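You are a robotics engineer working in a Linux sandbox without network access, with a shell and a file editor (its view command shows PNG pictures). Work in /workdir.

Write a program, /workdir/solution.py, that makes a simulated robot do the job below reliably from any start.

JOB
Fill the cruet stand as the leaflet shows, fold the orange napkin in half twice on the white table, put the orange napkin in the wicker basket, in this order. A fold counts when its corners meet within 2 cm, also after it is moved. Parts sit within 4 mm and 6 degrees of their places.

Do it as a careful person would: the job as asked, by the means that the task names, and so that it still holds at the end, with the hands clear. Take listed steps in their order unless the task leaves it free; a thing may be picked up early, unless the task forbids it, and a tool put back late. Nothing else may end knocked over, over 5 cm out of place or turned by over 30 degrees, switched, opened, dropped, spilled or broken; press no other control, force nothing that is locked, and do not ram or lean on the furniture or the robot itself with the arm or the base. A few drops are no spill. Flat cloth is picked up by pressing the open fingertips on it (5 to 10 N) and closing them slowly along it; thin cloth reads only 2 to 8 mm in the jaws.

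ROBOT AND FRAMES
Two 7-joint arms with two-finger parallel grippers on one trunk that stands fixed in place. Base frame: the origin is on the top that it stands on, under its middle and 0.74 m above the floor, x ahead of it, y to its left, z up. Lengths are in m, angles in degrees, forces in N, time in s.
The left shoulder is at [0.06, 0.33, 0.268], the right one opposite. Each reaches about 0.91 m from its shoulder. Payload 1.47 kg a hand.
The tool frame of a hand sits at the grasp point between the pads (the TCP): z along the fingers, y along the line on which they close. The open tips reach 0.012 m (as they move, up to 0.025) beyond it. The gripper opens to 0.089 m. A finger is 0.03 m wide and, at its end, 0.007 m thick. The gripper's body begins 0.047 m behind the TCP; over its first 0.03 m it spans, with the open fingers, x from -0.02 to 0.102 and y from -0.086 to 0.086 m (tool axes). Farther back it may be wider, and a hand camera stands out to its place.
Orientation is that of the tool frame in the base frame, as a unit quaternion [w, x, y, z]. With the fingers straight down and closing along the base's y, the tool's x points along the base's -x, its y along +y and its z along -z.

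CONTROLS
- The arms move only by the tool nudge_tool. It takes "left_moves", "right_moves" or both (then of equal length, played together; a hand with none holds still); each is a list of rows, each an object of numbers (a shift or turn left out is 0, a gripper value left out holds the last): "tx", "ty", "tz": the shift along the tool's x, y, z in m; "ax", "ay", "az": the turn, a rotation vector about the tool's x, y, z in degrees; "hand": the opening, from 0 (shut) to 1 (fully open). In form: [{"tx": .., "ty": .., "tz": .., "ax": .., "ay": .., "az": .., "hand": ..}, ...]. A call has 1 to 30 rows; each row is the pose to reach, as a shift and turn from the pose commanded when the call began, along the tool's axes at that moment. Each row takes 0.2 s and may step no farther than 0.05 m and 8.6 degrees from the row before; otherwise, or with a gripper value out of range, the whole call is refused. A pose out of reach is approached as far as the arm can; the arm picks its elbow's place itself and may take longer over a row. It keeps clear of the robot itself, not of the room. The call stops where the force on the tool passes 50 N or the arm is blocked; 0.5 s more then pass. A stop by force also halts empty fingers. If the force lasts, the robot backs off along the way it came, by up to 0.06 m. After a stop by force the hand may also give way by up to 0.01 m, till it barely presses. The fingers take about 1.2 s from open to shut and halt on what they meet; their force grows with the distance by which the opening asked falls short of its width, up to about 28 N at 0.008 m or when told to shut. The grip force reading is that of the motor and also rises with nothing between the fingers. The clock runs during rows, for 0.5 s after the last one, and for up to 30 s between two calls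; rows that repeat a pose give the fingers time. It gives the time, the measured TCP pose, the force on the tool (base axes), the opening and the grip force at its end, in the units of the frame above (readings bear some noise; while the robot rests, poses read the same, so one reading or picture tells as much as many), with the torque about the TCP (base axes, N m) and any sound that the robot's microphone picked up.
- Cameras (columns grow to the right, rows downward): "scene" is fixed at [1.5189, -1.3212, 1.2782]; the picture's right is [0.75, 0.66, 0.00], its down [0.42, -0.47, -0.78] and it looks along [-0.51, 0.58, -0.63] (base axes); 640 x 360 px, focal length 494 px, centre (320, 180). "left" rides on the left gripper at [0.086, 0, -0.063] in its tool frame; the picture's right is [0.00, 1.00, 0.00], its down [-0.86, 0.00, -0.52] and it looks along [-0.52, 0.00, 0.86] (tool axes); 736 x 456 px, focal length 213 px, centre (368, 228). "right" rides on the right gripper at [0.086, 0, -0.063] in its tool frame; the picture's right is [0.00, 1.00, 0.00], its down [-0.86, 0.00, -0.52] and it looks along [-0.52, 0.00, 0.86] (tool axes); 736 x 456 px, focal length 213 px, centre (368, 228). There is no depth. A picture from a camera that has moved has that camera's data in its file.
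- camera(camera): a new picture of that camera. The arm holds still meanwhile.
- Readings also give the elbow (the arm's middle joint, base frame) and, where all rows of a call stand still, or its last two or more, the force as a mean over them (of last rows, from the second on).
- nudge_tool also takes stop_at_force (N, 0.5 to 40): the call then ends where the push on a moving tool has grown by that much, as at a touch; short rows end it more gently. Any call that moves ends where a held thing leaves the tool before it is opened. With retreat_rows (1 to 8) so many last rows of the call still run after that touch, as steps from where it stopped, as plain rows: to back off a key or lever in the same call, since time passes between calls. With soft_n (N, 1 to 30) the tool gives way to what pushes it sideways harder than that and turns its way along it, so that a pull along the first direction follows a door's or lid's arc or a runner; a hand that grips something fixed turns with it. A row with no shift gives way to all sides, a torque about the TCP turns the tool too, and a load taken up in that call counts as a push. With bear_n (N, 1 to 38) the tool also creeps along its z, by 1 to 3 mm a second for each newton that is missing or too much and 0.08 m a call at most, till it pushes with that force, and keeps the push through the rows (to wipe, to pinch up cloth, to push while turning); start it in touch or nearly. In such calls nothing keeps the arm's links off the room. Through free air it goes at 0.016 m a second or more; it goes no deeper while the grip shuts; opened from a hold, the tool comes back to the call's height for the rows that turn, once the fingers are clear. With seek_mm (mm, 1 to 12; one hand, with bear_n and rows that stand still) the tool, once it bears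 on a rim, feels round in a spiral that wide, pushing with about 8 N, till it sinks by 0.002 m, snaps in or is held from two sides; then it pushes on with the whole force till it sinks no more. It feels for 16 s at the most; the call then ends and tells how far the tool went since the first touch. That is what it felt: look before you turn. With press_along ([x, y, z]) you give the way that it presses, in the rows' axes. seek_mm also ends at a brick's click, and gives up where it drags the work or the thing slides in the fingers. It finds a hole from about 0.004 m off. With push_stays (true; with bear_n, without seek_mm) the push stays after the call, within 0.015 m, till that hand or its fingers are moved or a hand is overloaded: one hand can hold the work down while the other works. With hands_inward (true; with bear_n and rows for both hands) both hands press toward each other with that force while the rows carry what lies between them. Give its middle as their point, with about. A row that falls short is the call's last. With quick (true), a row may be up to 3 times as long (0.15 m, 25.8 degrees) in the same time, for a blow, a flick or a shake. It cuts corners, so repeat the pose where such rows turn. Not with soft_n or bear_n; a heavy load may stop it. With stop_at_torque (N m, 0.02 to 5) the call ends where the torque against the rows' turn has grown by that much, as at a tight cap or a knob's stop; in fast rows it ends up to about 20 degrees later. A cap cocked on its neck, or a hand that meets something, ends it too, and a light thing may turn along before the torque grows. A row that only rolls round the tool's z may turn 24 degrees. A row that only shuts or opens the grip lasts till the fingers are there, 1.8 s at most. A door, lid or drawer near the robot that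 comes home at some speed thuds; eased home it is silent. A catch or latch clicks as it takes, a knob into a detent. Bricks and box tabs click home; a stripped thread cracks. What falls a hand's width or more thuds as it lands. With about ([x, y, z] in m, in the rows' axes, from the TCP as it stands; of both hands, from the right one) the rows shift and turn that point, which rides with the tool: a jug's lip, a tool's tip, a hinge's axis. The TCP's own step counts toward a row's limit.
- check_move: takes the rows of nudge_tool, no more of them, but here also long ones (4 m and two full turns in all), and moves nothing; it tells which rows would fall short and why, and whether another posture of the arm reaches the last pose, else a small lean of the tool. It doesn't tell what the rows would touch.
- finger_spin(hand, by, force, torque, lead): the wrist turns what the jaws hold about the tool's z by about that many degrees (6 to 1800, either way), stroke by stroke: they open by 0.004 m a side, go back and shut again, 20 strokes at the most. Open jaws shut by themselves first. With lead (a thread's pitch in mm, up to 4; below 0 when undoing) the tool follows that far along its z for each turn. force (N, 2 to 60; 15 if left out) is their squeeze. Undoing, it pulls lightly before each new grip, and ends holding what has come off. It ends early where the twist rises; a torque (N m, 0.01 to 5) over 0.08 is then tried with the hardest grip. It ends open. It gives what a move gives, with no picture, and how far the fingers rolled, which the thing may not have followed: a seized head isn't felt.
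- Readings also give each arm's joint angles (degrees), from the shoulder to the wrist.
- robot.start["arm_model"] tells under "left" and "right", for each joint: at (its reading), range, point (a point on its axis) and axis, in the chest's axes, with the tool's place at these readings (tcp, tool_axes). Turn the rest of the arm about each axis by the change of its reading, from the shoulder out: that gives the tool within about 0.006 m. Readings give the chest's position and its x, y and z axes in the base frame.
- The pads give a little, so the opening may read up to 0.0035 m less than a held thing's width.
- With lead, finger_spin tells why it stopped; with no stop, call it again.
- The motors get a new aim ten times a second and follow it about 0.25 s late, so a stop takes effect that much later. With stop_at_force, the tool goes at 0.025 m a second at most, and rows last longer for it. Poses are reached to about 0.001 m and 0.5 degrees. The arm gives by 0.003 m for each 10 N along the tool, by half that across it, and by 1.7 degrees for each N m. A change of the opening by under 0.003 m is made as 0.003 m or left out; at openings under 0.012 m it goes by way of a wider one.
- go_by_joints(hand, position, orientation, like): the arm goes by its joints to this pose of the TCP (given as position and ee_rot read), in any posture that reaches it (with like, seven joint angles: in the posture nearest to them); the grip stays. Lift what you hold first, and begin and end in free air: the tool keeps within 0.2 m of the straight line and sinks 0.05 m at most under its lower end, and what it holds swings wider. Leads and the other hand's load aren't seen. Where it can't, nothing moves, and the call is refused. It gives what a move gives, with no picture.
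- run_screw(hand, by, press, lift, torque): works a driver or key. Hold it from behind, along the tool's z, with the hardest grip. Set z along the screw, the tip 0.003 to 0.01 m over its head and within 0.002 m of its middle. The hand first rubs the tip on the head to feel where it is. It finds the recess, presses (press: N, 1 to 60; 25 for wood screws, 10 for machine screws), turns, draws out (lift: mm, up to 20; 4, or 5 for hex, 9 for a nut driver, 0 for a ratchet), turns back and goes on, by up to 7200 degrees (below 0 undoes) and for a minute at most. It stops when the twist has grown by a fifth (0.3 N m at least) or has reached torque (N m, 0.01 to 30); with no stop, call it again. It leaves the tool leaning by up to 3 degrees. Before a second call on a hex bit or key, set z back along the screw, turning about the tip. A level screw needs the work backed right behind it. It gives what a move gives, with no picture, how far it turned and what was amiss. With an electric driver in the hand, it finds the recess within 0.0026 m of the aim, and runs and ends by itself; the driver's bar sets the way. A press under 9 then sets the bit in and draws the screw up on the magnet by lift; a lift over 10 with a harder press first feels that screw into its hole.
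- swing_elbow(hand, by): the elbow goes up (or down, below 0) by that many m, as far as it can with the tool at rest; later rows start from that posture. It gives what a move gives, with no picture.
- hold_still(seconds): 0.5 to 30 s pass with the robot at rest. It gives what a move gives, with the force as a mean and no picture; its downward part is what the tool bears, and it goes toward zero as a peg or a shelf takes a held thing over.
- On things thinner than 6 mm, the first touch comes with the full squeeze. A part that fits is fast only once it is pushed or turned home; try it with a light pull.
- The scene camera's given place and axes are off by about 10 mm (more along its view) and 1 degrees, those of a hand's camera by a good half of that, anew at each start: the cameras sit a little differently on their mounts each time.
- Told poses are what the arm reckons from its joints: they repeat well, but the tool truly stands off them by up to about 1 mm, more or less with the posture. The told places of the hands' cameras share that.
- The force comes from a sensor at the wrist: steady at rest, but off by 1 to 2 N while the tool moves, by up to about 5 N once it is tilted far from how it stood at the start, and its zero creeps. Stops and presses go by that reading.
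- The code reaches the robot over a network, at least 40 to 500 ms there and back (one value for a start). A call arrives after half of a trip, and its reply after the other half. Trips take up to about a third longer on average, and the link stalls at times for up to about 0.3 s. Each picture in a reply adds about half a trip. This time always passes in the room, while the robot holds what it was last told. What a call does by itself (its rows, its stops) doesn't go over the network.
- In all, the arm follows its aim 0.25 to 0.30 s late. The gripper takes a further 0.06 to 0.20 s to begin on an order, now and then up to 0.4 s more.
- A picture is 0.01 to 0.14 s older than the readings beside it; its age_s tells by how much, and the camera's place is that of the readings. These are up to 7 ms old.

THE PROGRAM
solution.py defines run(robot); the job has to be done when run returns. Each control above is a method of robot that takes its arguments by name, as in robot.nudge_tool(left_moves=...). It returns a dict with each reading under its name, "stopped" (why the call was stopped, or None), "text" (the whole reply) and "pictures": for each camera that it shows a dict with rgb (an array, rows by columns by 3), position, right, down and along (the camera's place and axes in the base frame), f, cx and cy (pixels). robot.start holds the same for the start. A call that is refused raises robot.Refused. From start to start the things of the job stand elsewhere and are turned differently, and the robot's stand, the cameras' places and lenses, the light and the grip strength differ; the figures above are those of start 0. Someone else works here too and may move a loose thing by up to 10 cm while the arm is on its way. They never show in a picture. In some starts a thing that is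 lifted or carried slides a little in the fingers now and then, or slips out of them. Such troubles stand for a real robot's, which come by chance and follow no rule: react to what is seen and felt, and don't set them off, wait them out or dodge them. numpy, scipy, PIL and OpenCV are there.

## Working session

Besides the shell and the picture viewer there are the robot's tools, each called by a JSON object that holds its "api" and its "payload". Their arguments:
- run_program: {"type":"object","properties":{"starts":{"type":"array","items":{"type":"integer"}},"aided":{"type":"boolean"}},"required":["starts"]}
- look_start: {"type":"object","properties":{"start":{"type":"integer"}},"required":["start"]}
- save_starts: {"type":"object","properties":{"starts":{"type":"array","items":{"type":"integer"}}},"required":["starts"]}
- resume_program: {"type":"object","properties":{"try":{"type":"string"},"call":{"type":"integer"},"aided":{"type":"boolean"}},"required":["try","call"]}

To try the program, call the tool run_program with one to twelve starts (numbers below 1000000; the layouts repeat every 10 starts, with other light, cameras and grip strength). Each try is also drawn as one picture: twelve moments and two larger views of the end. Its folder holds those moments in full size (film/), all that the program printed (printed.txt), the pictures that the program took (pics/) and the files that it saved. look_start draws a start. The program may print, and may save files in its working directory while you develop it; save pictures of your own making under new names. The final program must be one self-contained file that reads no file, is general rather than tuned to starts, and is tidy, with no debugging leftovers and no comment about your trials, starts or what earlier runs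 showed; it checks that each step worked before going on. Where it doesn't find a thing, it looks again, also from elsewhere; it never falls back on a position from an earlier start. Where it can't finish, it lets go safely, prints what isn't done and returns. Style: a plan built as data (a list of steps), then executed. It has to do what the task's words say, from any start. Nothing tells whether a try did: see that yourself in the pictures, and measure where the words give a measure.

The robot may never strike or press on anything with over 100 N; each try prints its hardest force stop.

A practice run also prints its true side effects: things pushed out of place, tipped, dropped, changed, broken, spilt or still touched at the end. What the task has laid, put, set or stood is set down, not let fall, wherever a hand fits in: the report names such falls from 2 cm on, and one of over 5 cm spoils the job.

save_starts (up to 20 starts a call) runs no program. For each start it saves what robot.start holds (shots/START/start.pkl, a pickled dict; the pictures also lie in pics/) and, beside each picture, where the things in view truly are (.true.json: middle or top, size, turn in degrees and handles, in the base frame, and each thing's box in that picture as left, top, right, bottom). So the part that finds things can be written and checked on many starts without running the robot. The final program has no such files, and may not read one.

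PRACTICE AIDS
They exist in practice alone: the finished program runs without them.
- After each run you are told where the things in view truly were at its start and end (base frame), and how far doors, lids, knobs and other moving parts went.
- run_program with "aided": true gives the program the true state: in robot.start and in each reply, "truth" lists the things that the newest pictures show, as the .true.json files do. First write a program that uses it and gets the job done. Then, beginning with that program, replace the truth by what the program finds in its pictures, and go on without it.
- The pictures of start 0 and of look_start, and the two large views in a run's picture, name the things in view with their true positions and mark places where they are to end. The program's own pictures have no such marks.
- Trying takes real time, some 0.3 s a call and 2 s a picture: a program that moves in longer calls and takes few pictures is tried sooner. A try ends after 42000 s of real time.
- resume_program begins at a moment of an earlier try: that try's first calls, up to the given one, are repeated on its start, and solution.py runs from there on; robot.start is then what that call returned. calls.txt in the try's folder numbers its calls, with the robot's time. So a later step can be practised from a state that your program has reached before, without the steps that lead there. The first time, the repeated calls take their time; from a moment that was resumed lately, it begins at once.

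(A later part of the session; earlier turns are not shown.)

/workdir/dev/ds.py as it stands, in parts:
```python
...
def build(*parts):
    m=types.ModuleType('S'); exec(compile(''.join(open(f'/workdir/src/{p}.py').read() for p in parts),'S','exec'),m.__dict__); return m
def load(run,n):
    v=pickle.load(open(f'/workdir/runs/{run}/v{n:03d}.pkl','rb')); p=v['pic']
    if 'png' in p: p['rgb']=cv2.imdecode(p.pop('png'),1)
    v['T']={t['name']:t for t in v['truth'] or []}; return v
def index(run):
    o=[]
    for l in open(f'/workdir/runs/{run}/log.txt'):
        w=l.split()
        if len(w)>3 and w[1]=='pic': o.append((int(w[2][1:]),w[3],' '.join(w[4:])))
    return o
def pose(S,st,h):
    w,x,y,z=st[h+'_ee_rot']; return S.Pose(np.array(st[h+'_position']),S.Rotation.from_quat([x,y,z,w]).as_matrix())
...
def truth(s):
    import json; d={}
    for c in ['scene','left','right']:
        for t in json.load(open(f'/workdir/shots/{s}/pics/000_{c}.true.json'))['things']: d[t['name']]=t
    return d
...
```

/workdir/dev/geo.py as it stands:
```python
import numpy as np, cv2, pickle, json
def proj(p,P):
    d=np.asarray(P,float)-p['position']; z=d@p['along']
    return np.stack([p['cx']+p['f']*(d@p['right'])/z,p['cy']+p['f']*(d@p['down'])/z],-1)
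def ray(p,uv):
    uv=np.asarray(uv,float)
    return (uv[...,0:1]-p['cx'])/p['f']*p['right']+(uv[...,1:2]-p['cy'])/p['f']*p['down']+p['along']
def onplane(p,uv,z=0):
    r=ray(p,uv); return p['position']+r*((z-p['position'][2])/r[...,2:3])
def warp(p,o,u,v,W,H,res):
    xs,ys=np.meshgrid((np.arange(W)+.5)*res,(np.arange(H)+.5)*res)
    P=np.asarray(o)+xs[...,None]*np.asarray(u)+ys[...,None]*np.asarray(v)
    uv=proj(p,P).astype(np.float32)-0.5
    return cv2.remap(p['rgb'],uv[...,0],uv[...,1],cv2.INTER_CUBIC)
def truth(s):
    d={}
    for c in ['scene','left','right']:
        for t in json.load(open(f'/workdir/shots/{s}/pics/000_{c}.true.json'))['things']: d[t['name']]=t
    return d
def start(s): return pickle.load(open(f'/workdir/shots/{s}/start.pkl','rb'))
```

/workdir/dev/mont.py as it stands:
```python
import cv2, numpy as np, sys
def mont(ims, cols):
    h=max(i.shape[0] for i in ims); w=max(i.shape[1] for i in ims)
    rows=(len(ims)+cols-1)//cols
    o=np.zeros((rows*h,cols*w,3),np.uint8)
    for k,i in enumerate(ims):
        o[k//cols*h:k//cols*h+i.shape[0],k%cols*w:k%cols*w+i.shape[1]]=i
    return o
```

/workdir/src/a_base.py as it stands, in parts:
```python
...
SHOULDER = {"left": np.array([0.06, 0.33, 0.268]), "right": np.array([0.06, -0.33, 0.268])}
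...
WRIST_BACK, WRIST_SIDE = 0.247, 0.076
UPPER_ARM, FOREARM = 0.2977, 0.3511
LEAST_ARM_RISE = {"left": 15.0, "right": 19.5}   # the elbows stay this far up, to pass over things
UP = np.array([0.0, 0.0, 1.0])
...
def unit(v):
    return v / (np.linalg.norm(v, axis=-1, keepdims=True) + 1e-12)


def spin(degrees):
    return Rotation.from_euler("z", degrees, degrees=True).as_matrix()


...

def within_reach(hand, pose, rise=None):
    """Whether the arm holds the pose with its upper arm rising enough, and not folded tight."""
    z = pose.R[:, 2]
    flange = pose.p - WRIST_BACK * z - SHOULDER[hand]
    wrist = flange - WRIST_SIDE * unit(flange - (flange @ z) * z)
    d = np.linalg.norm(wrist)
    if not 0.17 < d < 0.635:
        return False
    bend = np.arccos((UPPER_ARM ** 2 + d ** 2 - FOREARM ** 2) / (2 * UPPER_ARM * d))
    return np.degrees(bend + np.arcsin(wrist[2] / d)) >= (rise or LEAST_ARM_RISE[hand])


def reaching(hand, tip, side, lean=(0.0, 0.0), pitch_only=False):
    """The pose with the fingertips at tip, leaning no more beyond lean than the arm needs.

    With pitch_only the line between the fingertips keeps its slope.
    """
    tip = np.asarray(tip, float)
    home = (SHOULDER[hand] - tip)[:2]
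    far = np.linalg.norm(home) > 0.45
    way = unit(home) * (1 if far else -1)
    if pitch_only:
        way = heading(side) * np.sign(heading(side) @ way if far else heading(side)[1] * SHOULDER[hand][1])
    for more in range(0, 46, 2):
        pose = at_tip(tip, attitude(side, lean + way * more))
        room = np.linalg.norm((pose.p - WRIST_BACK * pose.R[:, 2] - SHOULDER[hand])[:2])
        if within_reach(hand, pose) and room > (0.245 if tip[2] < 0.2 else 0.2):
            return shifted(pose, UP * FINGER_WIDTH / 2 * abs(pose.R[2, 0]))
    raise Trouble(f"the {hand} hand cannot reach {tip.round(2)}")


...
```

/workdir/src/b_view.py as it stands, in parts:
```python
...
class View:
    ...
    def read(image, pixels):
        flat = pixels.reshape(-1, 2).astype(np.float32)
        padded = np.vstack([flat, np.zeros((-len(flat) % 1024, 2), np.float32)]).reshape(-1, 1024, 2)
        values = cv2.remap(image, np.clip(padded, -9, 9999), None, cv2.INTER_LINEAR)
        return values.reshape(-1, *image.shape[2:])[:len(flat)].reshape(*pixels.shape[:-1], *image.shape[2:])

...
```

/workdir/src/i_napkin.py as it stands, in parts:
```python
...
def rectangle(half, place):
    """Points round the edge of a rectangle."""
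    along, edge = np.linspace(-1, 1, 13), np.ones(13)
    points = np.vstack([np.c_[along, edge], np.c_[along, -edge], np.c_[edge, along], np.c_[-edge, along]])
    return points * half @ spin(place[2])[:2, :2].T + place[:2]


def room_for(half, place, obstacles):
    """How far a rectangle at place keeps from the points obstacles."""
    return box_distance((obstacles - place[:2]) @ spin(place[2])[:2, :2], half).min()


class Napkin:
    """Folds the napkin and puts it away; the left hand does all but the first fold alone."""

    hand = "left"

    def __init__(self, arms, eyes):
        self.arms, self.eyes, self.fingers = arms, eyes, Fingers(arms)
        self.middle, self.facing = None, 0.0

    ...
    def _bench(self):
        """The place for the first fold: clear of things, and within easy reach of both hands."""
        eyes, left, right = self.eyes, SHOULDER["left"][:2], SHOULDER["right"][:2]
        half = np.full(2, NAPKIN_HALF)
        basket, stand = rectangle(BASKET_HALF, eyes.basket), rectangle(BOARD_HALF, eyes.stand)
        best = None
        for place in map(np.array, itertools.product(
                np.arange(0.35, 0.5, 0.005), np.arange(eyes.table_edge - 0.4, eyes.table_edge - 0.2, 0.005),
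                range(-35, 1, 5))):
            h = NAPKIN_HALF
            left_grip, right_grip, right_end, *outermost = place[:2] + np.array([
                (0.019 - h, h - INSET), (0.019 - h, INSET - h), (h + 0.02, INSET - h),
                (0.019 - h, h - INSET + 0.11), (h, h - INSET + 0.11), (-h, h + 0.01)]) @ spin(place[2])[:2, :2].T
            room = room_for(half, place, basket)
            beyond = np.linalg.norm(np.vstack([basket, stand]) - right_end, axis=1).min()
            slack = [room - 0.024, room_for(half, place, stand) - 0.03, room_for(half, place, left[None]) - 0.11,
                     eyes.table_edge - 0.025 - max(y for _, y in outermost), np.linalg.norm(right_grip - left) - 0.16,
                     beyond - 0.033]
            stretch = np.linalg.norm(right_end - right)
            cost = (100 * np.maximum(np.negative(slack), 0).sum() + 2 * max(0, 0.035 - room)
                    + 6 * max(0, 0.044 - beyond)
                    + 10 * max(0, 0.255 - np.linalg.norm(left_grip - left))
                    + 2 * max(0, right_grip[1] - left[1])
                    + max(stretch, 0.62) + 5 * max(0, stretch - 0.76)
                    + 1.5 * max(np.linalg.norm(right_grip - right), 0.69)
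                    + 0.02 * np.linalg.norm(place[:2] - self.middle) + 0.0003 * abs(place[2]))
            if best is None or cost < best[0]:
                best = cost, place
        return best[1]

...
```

```bash
cd /workdir; cat dev/collide.py | cut -c1-220 | head -50; sed -n 1,30p dev/mock.py | cut -c1-200; grep -h "fold_once/take" runs/030_start4/log.txt runs/031_start4/log.txt | sed 's/F\[[^]]*\]//g; s/M\[[^]]*\]//g' | cut -c1-260 | grep -v "level\|pic"
```

```text
import numpy as np
from scipy.spatial.transform import Rotation as Rot
from scipy.spatial import cKDTree
def box(x,y,z,s=0.008):
    g=[np.linspace(a,b,max(2,int((b-a)/s)+1)) for a,b in (x,y,z)]
    P=np.stack(np.meshgrid(*g),-1).reshape(-1,3)
    return P[sum(np.isclose(P[:,i],v) for i,r in enumerate((x,y,z)) for v in r)>0]
def cyl(r,z0,z1,c=(0,0),s=0.008):
    a=np.linspace(0,2*np.pi,max(8,int(2*np.pi*r/s)),endpoint=False); z=np.linspace(z0,z1,max(2,int(abs(z1-z0)/s)+1))
    return np.array([(c[0]+r*np.cos(t),c[1]+r*np.sin(t),h) for t in a for h in z])
BODY=np.vstack([box((-.056,0),(-.03,.03),(-.122,-.087)),box((.075,.11),(-.024,.024),(-.09,-.047)),box((0,.08),(-.02,.02),(-.11,-.08)),cyl(.04,-.25,-.08)])
def hand(o):
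    e=0.025-0.055*(1-np.sqrt(1-(max(0,o-0.018)/0.11)**2)); w=0.052+0.38*o; P=[BODY]
    for g in (1,-1):
        P+=[box((-.015,.015),sorted((g*o/2,g*(o/2+.008))),(e-.03,e)),box((-.015,.015),sorted((g*o/2,g*(o/2+.018))),(e-.06,e-.03)),box((-.02,.02),sorted((g*.02,g*w)),(-.085,-.047))]
    return np.vstack(P)
def world(T,filled=True):
    ty=T['white table']['top'][1]; s=T['cruet stand']; B=T['wicker basket inside']; O={}
    R=Rot.from_euler('z',s['yaw']-90,degrees=True); c=np.r_[s['centre'][:2],0]; st=[box((-.068,.068),(-.11,.11),(0.011,0.012)),box((-.065,-.061),(-.036,.036),(0,.163))]
    for k in (-1,0,1): st+=[cyl(r,a,b,(-.0236,.072*k)) for r,a,b in ((.0225,.012,.074),(.016,.075,.086),(.0105,.086,.12),(.003,.12,.14))]
    for k in (-1.5,-.5,.5,1.5): st+=[cyl(.016,.012,.078,(.0424,.056*k))]
    O['stand']=R.apply(np.vstack(st))+c
    rim=np.vstack([box((-.12,.12),sorted((g*.114,g*.12)),(0,.038),.005) for g in (1,-1)]); rim=np.vstack([rim,rim[:,[1,0,2]]])
    O['basket']=Rot.from_euler('z',B['yaw'],degrees=True).apply(rim)+np.r_[B['top'][:2],0]
    O['green']=box((0,.85),(ty+.6,ty+.7),(.1,.125)); O['base']=cyl(.07,0,.33,(.06,.33))
    return {n:cKDTree(p) for n,p in O.items()}
def gaps(st,Wd):
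    P={}; out={}
    for h in ('left','right'):
        w,x,y,z=st[h+'_ee_rot']; P[h]=Rot.from_quat([x,y,z,w]).apply(hand(st[h+'_opening']))+st[h+'_position']
        for n,t in Wd.items(): out[h[0]+'-'+n]=t.query(P[h],distance_upper_bound=0.03)[0].min()
    out['hands']=cKDTree(P['left']).query(P['right'],distance_upper_bound=0.03)[0].min()
    return out
import sys, os; sys.path.insert(0,'/workdir/dev'); sys.path.insert(0,'/workdir')
from geo import *
from scipy.spatial.transform import Rotation as Rot
class Mock:
    class Refused(Exception): pass
    def __init__(s,k):
        s.start=start(k); s.start['truth']=list(truth(k).values()); s.st={a:b for a,b in s.start.items() if a not in('pictures','truth')}; s.st['stopped']=None; s.st['text']=''
    def nudge_tool(s,left_moves=None,right_moves=None,**kw):
        for h,rows in (('left',left_moves),('right',right_moves)):
            if not rows: continue
            assert len(rows)<=30
            w,x,y,z=s.st[h+'_ee_rot']; R=Rot.from_quat([x,y,z,w]); p=np.array(s.st[h+'_position']); lt=np.zeros(3); lr=Rot.identity()
            for r in rows:
                t=np.array([r.get(k,0) for k in('tx','ty','tz')]); q=Rot.from_rotvec([r.get(k,0) for k in('ax','ay','az')],degrees=True)
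                assert np.linalg.norm(t-lt)<=0.05 and np.degrees((lr.inv()*q).magnitude())<=8.6,(t,lt); lt,lr=t,q
                if 'hand' in r: assert 0<=r['hand']<=1; s.st[h+'_opening']=max(0.002,r['hand']*0.089)
            s.st[h+'_position']=(p+R.apply(t)).round(4).tolist(); x,y,z,w=(R*q).as_quat(); s.st[h+'_ee_rot']=[w,x,y,z]; s.st['time_s']+=0.2*len(rows)+0.5
            import solution as S; P=np.array(s.st[h+'_position']); sd=S.side_and_lean((R*q).as_matrix())[0]; s.st[h+'_joint angles']=s.st[h+'_joint angles'][:6]+[S.wrap(sd-S.bearing(P-S.SHOULDER[h]))*
        return dict(s.st)
    def camera(s,camera): return {'pictures':{camera:s.start['pictures'][camera]},'truth':s.start['truth']}
    def swing_elbow(s,**k): return dict(s.st)
    def hold_still(s,**k): return dict(s.st)
if __name__=='__main__':
    os.makedirs('/tmp/mock',exist_ok=True); os.chdir('/tmp/mock')
    import solution
    if len(sys.argv)>2: solution.within_reach=lambda *a,**k: True
    solution.run(Mock(int(sys.argv[1])))
169 262.9 fold_once/take/poise/glide   L16 [0.3099, 0.5336, 0.2052]   o0.052 g0.0 J[-20.0, -28.9, -17.4, 146.6, -9.6, 61.8, 36.7] R16 [0.2267, 0.3431, 0.208]   o0.0515 g0.2 J[76.4, 46.6, -0.6, 53.4, 0.5, 75.8, 8.8]  
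170 264.6 fold_once/take/poise   L5 [0.3105, 0.5331, 0.0841]   o0.052 g0.0 J[-18.9, -14.1, -21.8, 157.8, -7.8, 35.4, 33.0] R5 [0.226, 0.3448, 0.0852]   o0.0515 g0.1 J[76.5, 56.4, -0.2, 55.2, -0.6, 68.7, 9.5]  
172 266.4 fold_once/take/pinch   L1 [0.3102, 0.5341, 0.0583]   o0.052 g0.0 J[-17.9, -9.1, -23.1, 159.4, -5.0, 28.3, 30.8] R1 [0.2273, 0.3461, 0.0581]   o0.0515 g0.2 J[76.6, 58.9, -0.3, 55.2, -1.0, 66.3, 9.7]  
173 268.5 fold_once/take/pinch   L4 [0.3103, 0.5337, 0.0309]   o0.052 g0.1 J[-16.5, -2.5, -23.3, 159.5, -0.8, 22.3, 28.2] R4 [0.227, 0.3454, 0.0305]   o0.0515 g0.1 J[76.5, 60.2, -0.1, 57.6, -1.1, 62.1, 9.8]  
177 276.2 fold_once/take/pinch  {'bear_n': 6} L13 [0.3348, 0.5243, 0.0259]   o0.0027 g3.3 J[-14.1, 0.9, -21.2, 157.5, 6.2, 20.5, 26.0] R13 [0.2509, 0.3368, 0.025]   o0.002 g11.5 J[74.9, 59.8, -0.5, 59.2, -1.8, 60.8, 8.4]  
178 278.0 fold_once/take/pinch   L6 [0.3343, 0.5238, 0.0293]   o0.002 g27.4 J[-14.2, -0.1, -21.3, 157.6, 5.0, 21.3, 27.0] R6 [0.251, 0.3347, 0.026]   o0.002 g11.6 J[74.9, 59.6, -0.5, 59.3, -1.8, 61.2, 8.4]  
40 80.9 fold_once/take/poise/glide   L16 [0.3118, 0.5357, 0.2057]   o0.052 g0.0 J[-45.0, -27.5, 5.2, 146.7, 2.9, 60.6, 25.5] R16 [0.2277, 0.3436, 0.2039]   o0.052 g0.1 J[77.5, 47.0, -2.7, 53.2, 1.9, 75.8, 8.1]  
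41 83.0 fold_once/take/poise   L5 [0.3099, 0.5344, 0.0839]   o0.052 g0.0 J[-31.4, -13.3, -8.7, 157.9, -2.4, 34.9, 29.4] R5 [0.227, 0.3455, 0.0842]   o0.052 g0.0 J[78.8, 56.8, -4.8, 54.7, 3.3, 68.8, 7.8]  
43 84.0 fold_once/take/pinch   L1 [0.3098, 0.5342, 0.0837]   o0.052 g0.0 J[-31.4, -13.3, -8.7, 158.0, -2.5, 34.8, 29.4] R1 [0.2271, 0.3452, 0.0841]   o0.052 g0.1 J[78.8, 56.8, -4.6, 54.8, 3.2, 68.8, 7.8] stopped in row 1 (left hand): the arm was blocked (arm n
```

```bash
cd /workdir/dev; cat > t17.py <<'E'
from ds import *
S=build('a_base')
def chain(st,h):
    P=pose(S,st,h); z=P.R[:,2]; fl=P.p-S.WRIST_BACK*z; r=fl-S.SHOULDER[h]; w=fl-S.WRIST_SIDE*S.unit(r-(r@z)*z)
    return [S.SHOULDER[h],np.array(st[h+'_elbow']),w,fl,P.p-.08*z]
seg=lambda a,b: np.linspace(a,b,30)
for d in sorted(glob.glob('/workdir/runs/0[23][0-9]_start*')):
    run=d.split('/')[-1]
    if run[:3] not in('029','030','031') or int(run[9:])%10 not in (1,3,4,5): continue
    ns=[n for n,c,t in index(run) if t=='fold_once/take']
    if not ns: continue
    st=load(run,ns[0])['st']; L,R=chain(st,'left'),chain(st,'right')
    D={(i,j):np.linalg.norm(seg(L[i],L[i+1])[:,None]-seg(R[j],R[j+1]),axis=2).min() for i in range(4) for j in range(4)}
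    print(run,{k:round(v*1000) for k,v in sorted(D.items(),key=lambda x:x[1])[:4]},L[1].round(3),L[2].round(3),R[3].round(3))
E
python t17.py
```

```text
029_start3 {(1, 2): 134, (1, 3): 134, (2, 2): 150, (2, 3): 150} [0.009 0.322 0.561] [0.216 0.488 0.331] [0.221 0.337 0.331]
029_start4 {(1, 2): 122, (1, 3): 122, (2, 2): 144, (2, 3): 144} [0.036 0.332 0.565] [0.247 0.487 0.331] [0.222 0.345 0.331]
029_start5 {(1, 2): 138, (1, 3): 138, (2, 2): 155, (2, 3): 155} [0.006 0.299 0.559] [0.247 0.413 0.331] [0.216 0.261 0.332]
030_start1 {(1, 2): 126, (1, 3): 126, (2, 2): 150, (2, 3): 150} [0.032 0.321 0.564] [0.256 0.457 0.331] [0.219 0.312 0.331]
030_start13 {(1, 2): 130, (1, 3): 130, (2, 2): 146, (2, 3): 146} [0.012 0.33  0.562] [0.223 0.489 0.33 ] [0.222 0.342 0.331]
030_start3 {(1, 2): 135, (1, 3): 135, (2, 2): 151, (2, 3): 151} [0.013 0.326 0.562] [0.221 0.489 0.331] [0.226 0.338 0.331]
030_start4 {(1, 2): 121, (1, 3): 121, (2, 2): 143, (2, 3): 143} [0.031 0.341 0.564] [0.249 0.486 0.331] [0.223 0.346 0.332]
030_start5 {(1, 2): 132, (1, 3): 132, (2, 2): 153, (2, 3): 153} [0.01  0.299 0.56 ] [0.247 0.42  0.331] [0.211 0.272 0.333]
031_start1 {(1, 2): 121, (1, 3): 121, (2, 2): 144, (2, 3): 144} [0.04  0.331 0.565] [0.27  0.46  0.333] [0.226 0.322 0.331]
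031_start13 {(1, 2): 130, (1, 3): 130, (2, 2): 148, (2, 3): 148} [0.019 0.322 0.563] [0.224 0.489 0.331] [0.223 0.34  0.333]
031_start3 {(1, 2): 132, (1, 3): 132, (2, 2): 149, (2, 3): 149} [0.01  0.332 0.562] [0.221 0.492 0.331] [0.221 0.343 0.333]
031_start4 {(1, 2): 118, (1, 3): 118, (2, 2): 141, (2, 3): 141} [0.042 0.328 0.565] [0.248 0.487 0.33 ] [0.223 0.348 0.331]
031_start5 {(1, 2): 139, (1, 3): 139, (2, 2): 158, (2, 3): 158} [0.01  0.303 0.56 ] [0.252 0.416 0.332] [0.217 0.262 0.333]
```

```bash
cd /workdir; python - <<'E'
p='src/a_base.py'; s=open(p).read()
old=s[s.index('def within_reach'):s.index('def reaching')]
new='''def elbow_and_wrist(hand, flange, axis=UP):
    """Where the arm's joints are, from its shoulder and with the elbow up, for a hand along axis behind flange."""
    flange = flange - SHOULDER[hand]
    wrist = flange - WRIST_SIDE * unit(flange - (flange @ axis) * axis)
    d = np.linalg.norm(wrist)
    rise = np.arccos(min(1.0, (UPPER_ARM ** 2 + d ** 2 - FOREARM ** 2) / (2 * UPPER_ARM * d))) + np.arcsin(wrist[2] / d)
    return UPPER_ARM * np.r_[np.cos(rise) * unit(wrist[:2]), np.sin(rise)], wrist


def within_reach(hand, pose, rise=None):
    """Whether the arm holds the pose with its upper arm rising enough, and not folded tight."""
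    elbow, wrist = elbow_and_wrist(hand, pose.p - WRIST_BACK * pose.R[:, 2], pose.R[:, 2])
    return (0.17 < np.linalg.norm(wrist) < 0.635
            and np.degrees(np.arcsin(elbow[2] / UPPER_ARM)) >= (rise or LEAST_ARM_RISE[hand]))


'''
new=new.replace("np.arccos(min(1.0, (UPPER_ARM ** 2 + d ** 2 - FOREARM ** 2) / (2 * UPPER_ARM * d))) + np.arcsin(wrist[2] / d)","np.arccos(np.clip(cosine, -1, 1)) + np.arcsin(wrist[2] / d)").replace("    rise = np.arccos","    cosine = (UPPER_ARM ** 2 + d ** 2 - FOREARM ** 2) / (2 * UPPER_ARM * d)\n    rise = np.arccos")
s=s.replace(old,new); open(p,'w').write(s)
p='src/i_napkin.py'; s=open(p).read()
s=s.replace('''class Napkin:''','''def arms_gap(left_grip, right_grip):
    """How far the right wrist keeps from the left forearm, with both hands upright over the table."""
    elbow, wrist = elbow_and_wrist("left", np.r_[left_grip, 0.33])
    return np.linalg.norm(np.cross(np.r_[right_grip, 0.33] - SHOULDER["left"] - wrist, unit(elbow - wrist)))


class Napkin:''',1)
s=s.replace("                     beyond - 0.033]","                     beyond - 0.033, arms_gap(left_grip, right_grip) - 0.128]")
open(p,'w').write(s)
E
cat > dev/t18.py <<'E'
from ds import *
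S=build(*[p[13:-3] for p in sorted(glob.glob('/workdir/src/*.py'))])
import time
for k in range(10):
    T=truth(k); e=types.SimpleNamespace(stand=np.r_[T['cruet stand']['centre'][:2],T['cruet stand']['yaw']-90],basket=np.r_[T['wicker basket inside']['top'][:2],T['wicker basket inside']['yaw']-90],table_edge=T['white table']['top'][1]+.597)
    N=S.Napkin(None,e); N.middle=np.array(T['orange napkin']['centre'][:2]); t=time.time(); p=N._bench(); h=S.NAPKIN_HALF; I=S.INSET
    l,r,re=p[:2]+np.array([(0.019-h,h-I),(0.019-h,I-h),(h+.02,I-h)])@S.spin(p[2])[:2,:2].T; half=np.full(2,h)
    print(k,p.round(3),'gap %.3f'%S.arms_gap(l,r),'Rgrip %.3f Rend %.3f Lgrip %.3f'%(np.linalg.norm(r-[.06,-.33]),np.linalg.norm(re-[.06,-.33]),np.linalg.norm(l-[.06,.33])),'basket %.3f stand %.3f'%(S.room_for(half,p,S.rectangle(S.BASKET_HALF,e.basket)),S.room_for(half,p,S.rectangle(S.BOARD_HALF,e.stand))),'%.1fs'%(time.time()-t))
E
cd dev; python t18.py
```

```text
0 [  0.4     0.252 -25.   ] gap 0.161 Rgrip 0.572 Rend 0.619 Lgrip 0.260 basket 0.041 stand 0.059 2.0s
1 [  0.4     0.327 -25.   ] gap 0.133 Rgrip 0.644 Rend 0.670 Lgrip 0.293 basket 0.035 stand 0.034 2.0s
2 [  0.41    0.182 -25.   ] gap 0.189 Rgrip 0.508 Rend 0.584 Lgrip 0.257 basket 0.059 stand 0.093 2.0s
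3 [  0.395   0.402 -15.   ] gap 0.129 Rgrip 0.688 Rend 0.761 Lgrip 0.304 basket 0.053 stand 0.030 2.0s
4 [  0.4     0.377 -20.   ] gap 0.128 Rgrip 0.678 Rend 0.726 Lgrip 0.307 basket 0.025 stand 0.043 2.0s
5 [  0.395   0.287 -30.   ] gap 0.136 Rgrip 0.619 Rend 0.620 Lgrip 0.285 basket 0.076 stand 0.038 1.8s
6 [  0.395   0.257 -25.   ] gap 0.158 Rgrip 0.575 Rend 0.619 Lgrip 0.257 basket 0.064 stand 0.065 2.0s
7 [  0.4     0.252 -25.   ] gap 0.161 Rgrip 0.572 Rend 0.619 Lgrip 0.260 basket 0.048 stand 0.059 1.9s
8 [  0.4     0.182 -30.   ] gap 0.178 Rgrip 0.520 Rend 0.557 Lgrip 0.262 basket 0.063 stand 0.080 1.9s
9 [  0.415   0.182 -25.   ] gap 0.189 Rgrip 0.510 Rend 0.588 Lgrip 0.262 basket 0.049 stand 0.079 1.9s
```

```bash
cd /workdir && ls && wc -l src/*.py && cat dev/build.sh && cat src/a_base.py
```

```text
__pycache__
dev
pics
runs
shots
solution.py
src
start0
view
  286 src/a_base.py
  110 src/b_view.py
  170 src/c_find.py
   66 src/d_cruetfind.py
   78 src/e_clothfind.py
  114 src/f_eyes.py
  189 src/g_cruets.py
  145 src/h_fingers.py
  217 src/i_napkin.py
   44 src/j_plan.py
 1419 total
#!/bin/sh
# build.sh [extra dev files] ; with no argument the clean program
cd /workdir; cat src/[a-j]_*.py "$@" > solution.py; python -m py_compile solution.py
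import itertools
from collections import namedtuple

import cv2
import numpy as np
from scipy import ndimage
from scipy.optimize import least_squares
from scipy.spatial import KDTree
from scipy.spatial.transform import Rotation

# ------------------------------------------------------------------ the robot

HANDS = ("left", "right")
SHOULDER = {"left": np.array([0.06, 0.33, 0.268]), "right": np.array([0.06, -0.33, 0.268])}
FULL_OPENING, FINGER_WIDTH, FINGER_END = 0.089, 0.03, 0.007
TIP = 0.025                  # how far nearly shut fingertips reach beyond the TCP
WRIST_BACK, WRIST_SIDE = 0.247, 0.076
UPPER_ARM, FOREARM = 0.2977, 0.3511
LEAST_ARM_RISE = {"left": 15.0, "right": 19.5}   # the elbows stay this far up, to pass over things
UP = np.array([0.0, 0.0, 1.0])
MOUNT_SPREAD = np.array([0.005] * 3 + [0.008] * 3)   # how far a hand camera may sit off its told place

Pose = namedtuple("Pose", "p R")


class Trouble(Exception):
    """A step did not work out."""


class Slipped(Trouble):
    """A held thing left the fingers."""


def heading(degrees):
    return np.array([np.cos(np.radians(degrees)), np.sin(np.radians(degrees))])


def bearing(v):
    return float(np.degrees(np.arctan2(v[1], v[0])))


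def wrap(degrees):
    return (degrees + 180.0) % 360.0 - 180.0


def unit(v):
    return v / (np.linalg.norm(v, axis=-1, keepdims=True) + 1e-12)


def spin(degrees):
    return Rotation.from_euler("z", degrees, degrees=True).as_matrix()


def tip_over(lean):
    """The turn that tips the vertical toward the level vector lean (its length in degrees)."""
    return Rotation.from_rotvec([-lean[1], lean[0], 0.0], degrees=True).as_matrix()


def attitude(camera_side, lean=(0.0, 0.0)):
    """Fingers down, the camera toward the bearing camera_side, the wrist leaning by lean."""
    return tip_over(lean) @ spin(camera_side) @ np.diag([1.0, -1.0, -1.0])


def lean_of(axis):
    """The lean of an upward axis, as tip_over takes it."""
    return unit(axis[:2]) * np.degrees(np.arccos(np.clip(axis[2], -1, 1)))


def side_and_lean(R):
    lean = lean_of(-R[:, 2])
    return bearing(tip_over(lean).T @ R[:, 0]), lean


def at_tip(point, R):
    return Pose(np.asarray(point, float) - TIP * R[:, 2], R)


def tip_of(pose):
    return pose.p + TIP * pose.R[:, 2]


def shifted(pose, by):
    return Pose(pose.p + by, pose.R)


def elbow_and_wrist(hand, flange, axis=UP):
    """Where the arm's joints are, from its shoulder and with the elbow up, for a hand along axis behind flange."""
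    flange = flange - SHOULDER[hand]
    wrist = flange - WRIST_SIDE * unit(flange - (flange @ axis) * axis)
    d = np.linalg.norm(wrist)
    cosine = (UPPER_ARM ** 2 + d ** 2 - FOREARM ** 2) / (2 * UPPER_ARM * d)
    rise = np.arccos(np.clip(cosine, -1, 1)) + np.arcsin(wrist[2] / d)
    return UPPER_ARM * np.r_[np.cos(rise) * unit(wrist[:2]), np.sin(rise)], wrist


def within_reach(hand, pose, rise=None):
    """Whether the arm holds the pose with its upper arm rising enough, and not folded tight."""
    elbow, wrist = elbow_and_wrist(hand, pose.p - WRIST_BACK * pose.R[:, 2], pose.R[:, 2])
    return (0.17 < np.linalg.norm(wrist) < 0.635
            and np.degrees(np.arcsin(elbow[2] / UPPER_ARM)) >= (rise or LEAST_ARM_RISE[hand]))


def reaching(hand, tip, side, lean=(0.0, 0.0), pitch_only=False):
    """The pose with the fingertips at tip, leaning no more beyond lean than the arm needs.

    With pitch_only the line between the fingertips keeps its slope.
    """
    tip = np.asarray(tip, float)
    home = (SHOULDER[hand] - tip)[:2]
    far = np.linalg.norm(home) > 0.45
    way = unit(home) * (1 if far else -1)
    if pitch_only:
        way = heading(side) * np.sign(heading(side) @ way if far else heading(side)[1] * SHOULDER[hand][1])
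    for more in range(0, 46, 2):
        pose = at_tip(tip, attitude(side, lean + way * more))
        room = np.linalg.norm((pose.p - WRIST_BACK * pose.R[:, 2] - SHOULDER[hand])[:2])
        if within_reach(hand, pose) and room > (0.245 if tip[2] < 0.2 else 0.2):
            return shifted(pose, UP * FINGER_WIDTH / 2 * abs(pose.R[2, 0]))
    raise Trouble(f"the {hand} hand cannot reach {tip.round(2)}")


def between(a, b, count):
    turn = Rotation.from_matrix(a.R.T @ b.R).as_rotvec()
    return [Pose(a.p + (b.p - a.p) * k / count,
                 a.R @ Rotation.from_rotvec(turn * k / count).as_matrix())
            for k in range(1, count + 1)]


def rows_needed(a, b, step):
    angle = np.degrees(Rotation.from_matrix(a.R.T @ b.R).magnitude())
    return max(1, int(np.ceil(max(np.linalg.norm(b.p - a.p) / step, angle / 8.0))))


class Arms:
    """The robot's controls, in terms of poses in the base frame."""

    def __init__(self, robot):
        self.robot = robot
        self.state = dict(robot.start)

    def call(self, control, **arguments):
        try:
            reply = getattr(self.robot, control)(**arguments)
        except self.robot.Refused as refusal:
            raise Trouble(f"{control} was refused: {refusal}")
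        self.state.update(reply)
        return reply

    def pose(self, hand):
        w, x, y, z = self.state[hand + "_ee_rot"]
        return Pose(np.array(self.state[hand + "_position"], float),
                    Rotation.from_quat([x, y, z, w]).as_matrix())

    def opening(self, hand):
        return self.state[hand + "_opening"]

    def settle(self, hand, **options):
        """Stand still for a moment; returns the force and the torque on the tool."""
        self.call("nudge_tool", **{hand + "_moves": [{}] * 4}, **options)
        return self.wrench(hand)

    def wrench(self, hand):
        return np.array([self.state[hand + "_wrist_force"], self.state[hand + "_torque"]], float)

    def _row(self, hand, goal, opening):
        now = self.pose(hand)
        shift = now.R.T @ (goal.p - now.p)
        turn = Rotation.from_matrix(now.R.T @ goal.R).as_rotvec(degrees=True)
        row = dict(zip(("tx", "ty", "tz", "ax", "ay", "az"), map(float, (*shift, *turn))))
        if opening is not None:
            row["hand"] = min(1.0, opening / FULL_OPENING)
        return row

    def follow(self, waypoints, step=0.04, opening=None, **options):
        """Lead the hands together through waypoints, each a dict of hand: Pose.

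        Returns whether a touch that was asked for (stop_at_force) ended the move.
        """
        last = {hand: self.pose(hand) for hand in waypoints[0]}
        path = []
        for waypoint in waypoints:
            count = max(rows_needed(last[h], waypoint[h], step) for h in last)
            legs = {h: between(last[h], waypoint[h], count) for h in last}
            path += [{h: legs[h][k] for h in last} for k in range(count)]
            last = waypoint
        for part in np.array_split(np.arange(len(path)), -(-len(path) // 20)):
            moves = {h + "_moves": [self._row(h, path[k][h], opening) for k in part] for h in last}
            stopped = self.call("nudge_tool", **moves, **options)["stopped"]
            if stopped and "left the tool" in stopped:
                raise Slipped(stopped)
            if stopped and "as was asked" in stopped:
                return True
            if stopped:
                raise Trouble(stopped)
        for hand, goal in last.items():
            if np.linalg.norm(self.pose(hand).p - goal.p) > 0.015:
                raise Trouble(f"the {hand} hand fell short of its goal")
        return False

    def move(self, hand, *poses, **options):
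        return self.follow([{hand: pose} for pose in poses], **options)

    def arc(self, hand, goal, count=8):
        """Poses from here to goal that turn the hand the way round that its wrist joint allows."""
        now = self.pose(hand)
        (side0, lean0), (side1, lean1) = side_and_lean(now.R), side_and_lean(goal.R)
        out0, out1 = (bearing(pose.p - SHOULDER[hand]) for pose in (now, goal))
        joint = self.state[hand + "_joint angles"][6] * (1 if hand == "left" else -1)
        rough = wrap(side1 - out1) - joint + out1 - out0
        turn = rough + wrap(side1 - side0 - rough)
        return [Pose(now.p + (goal.p - now.p) * t, attitude(side0 + turn * t, lean0 + (lean1 - lean0) * t))
                for t in np.arange(1, count + 1) / count]

    def glide(self, goals, opening=None):
        """Take the hands through free air to their goals, a dict of hand: Pose."""
        arcs = {hand: self.arc(hand, goal) for hand, goal in goals.items()}
        self.release([dict(zip(arcs, poses)) for poses in zip(*arcs.values())], step=0.045, opening=opening)
        for hand in goals:
            self.raise_elbow(hand)

    def release(self, waypoints, **options):
        """Follow waypoints with hands that are meant to hold nothing."""
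        try:
            self.follow(waypoints, **options)
        except Slipped:
            self.follow(waypoints[-1:], **options)

    def rise(self, hand, height, opening=None):
        """Bring the fingertips straight up to at least this height."""
        now = self.pose(hand)
        tip = tip_of(now)
        if tip[2] < height - 0.005:
            top = shifted(now, UP * (height - tip[2]))
            if not within_reach(hand, top):
                top = reaching(hand, tip_of(top), *side_and_lean(now.R))
            first = shifted(now, UP * min(0.05, height - tip[2]))
            self.release([{hand: first}, {hand: top}], step=0.025, opening=opening)

    def grip(self, hands, opening):
        row = {"hand": min(1.0, opening / FULL_OPENING)}
        self.call("nudge_tool", **{hand + "_moves": [row] for hand in hands})

    def raise_elbow(self, hand):
        """Swing the elbow back up if it has wandered to one side."""
        elbow = np.array(self.state[hand + "_elbow"]) - SHOULDER[hand]
        pose = self.pose(hand)
        out = unit((pose.p - WRIST_BACK * pose.R[:, 2] - SHOULDER[hand])[:2])
        if abs(out[0] * elbow[1] - out[1] * elbow[0]) > 0.25 * abs(elbow[2]):
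            self.call("swing_elbow", hand=hand, by=0.15)


# ------------------------------------------------------------------ the things

# A kind's outline lists (height, radius); hoops are its level edges: height, radius and the angle round
# from the front to which they show; paint is the span of heights that bears its colour; cap is the
# height and radius of a circle on its metal top.
Kind = namedtuple("Kind", "outline hoops paint cap radius height grasp grasp_width")
BOTTLE = Kind(((0.01, 0.0225), (0.062, 0.0225), (0.086, 0.0095), (0.1, 0.0092)),
              ((0.1, 0.0105, 80), (0.108, 0.0105, 150)), (0.035, 0.08), (0.109, 0.008), 0.0225, 0.128, 0.102, 0.021)
SHAKER = Kind(((0.015, 0.016), (0.059, 0.016)), ((0.051, 0.016, 75), (0.0595, 0.016, 140)),
              (0.024, 0.046), (0.062, 0.012), 0.016, 0.066, 0.045, 0.032)
CUP = Kind(((0.01, 0.016), (0.045, 0.016)), ((0.045, 0.016, 125), (0.045, 0.0125, 50)),
           (0.02, 0.04), None, 0.016, 0.066, 0.039, 0.032)
Cruet = namedtuple("Cruet", "name kind tint ring")
PAD = 0.013                  # the grasp height of a cruet lies this far beyond the TCP

# The stand in its own frame: x from the handle toward the small rings.
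BOARD_HALF, BOARD_TOP, RING_TOP = np.array([0.0678, 0.1097]), 0.012, 0.0317
RINGS = ([(-0.0236, 0.072 * k, 0.0252) for k in (-1, 0, 1)]
         + [(0.0424, 0.056 * k, 0.0187) for k in (-1.5, -0.5, 0.5, 1.5)])
HANDLE = np.array([(-0.063, y, z) for y, z in ((-0.036, 0.012), (-0.036, 0.143), (-0.03, 0.155), (-0.018, 0.16),
                                               (0.018, 0.16), (0.03, 0.155), (0.036, 0.143), (0.036, 0.012))])

# What the leaflet shows, in its order; a tint is lightness, redness and yellowness.
LEAFLET = [Cruet("oil bottle", BOTTLE, (0.33, 0.08, 0.31), 0),
           Cruet("green sauce bottle", BOTTLE, (0.28, -0.14, 0.27), 1),
           Cruet("vinegar bottle", BOTTLE, (0.22, 0.26, 0.07), 2),
           Cruet("salt shaker", SHAKER, (0.48, 0.02, 0.0), 3),
           Cruet("pepper shaker", SHAKER, (0.15, 0.12, 0.08), 4),
           Cruet("paprika shaker", SHAKER, (0.28, 0.33, 0.13), 5),
           Cruet("toothpick holder", CUP, (0.27, -0.03, -0.2), 6)]
TRAY_FLOOR = 0.004
TRAVEL_HEIGHT = 0.18         # fingertips this high pass over the stand and the bottles
BASKET_HALF, BASKET_RIM = np.array([0.12, 0.12]), 0.038
NAPKIN_HALF = 0.1715
WORK_AREA = (0.2, 0.86, -0.72, 0.78)
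```

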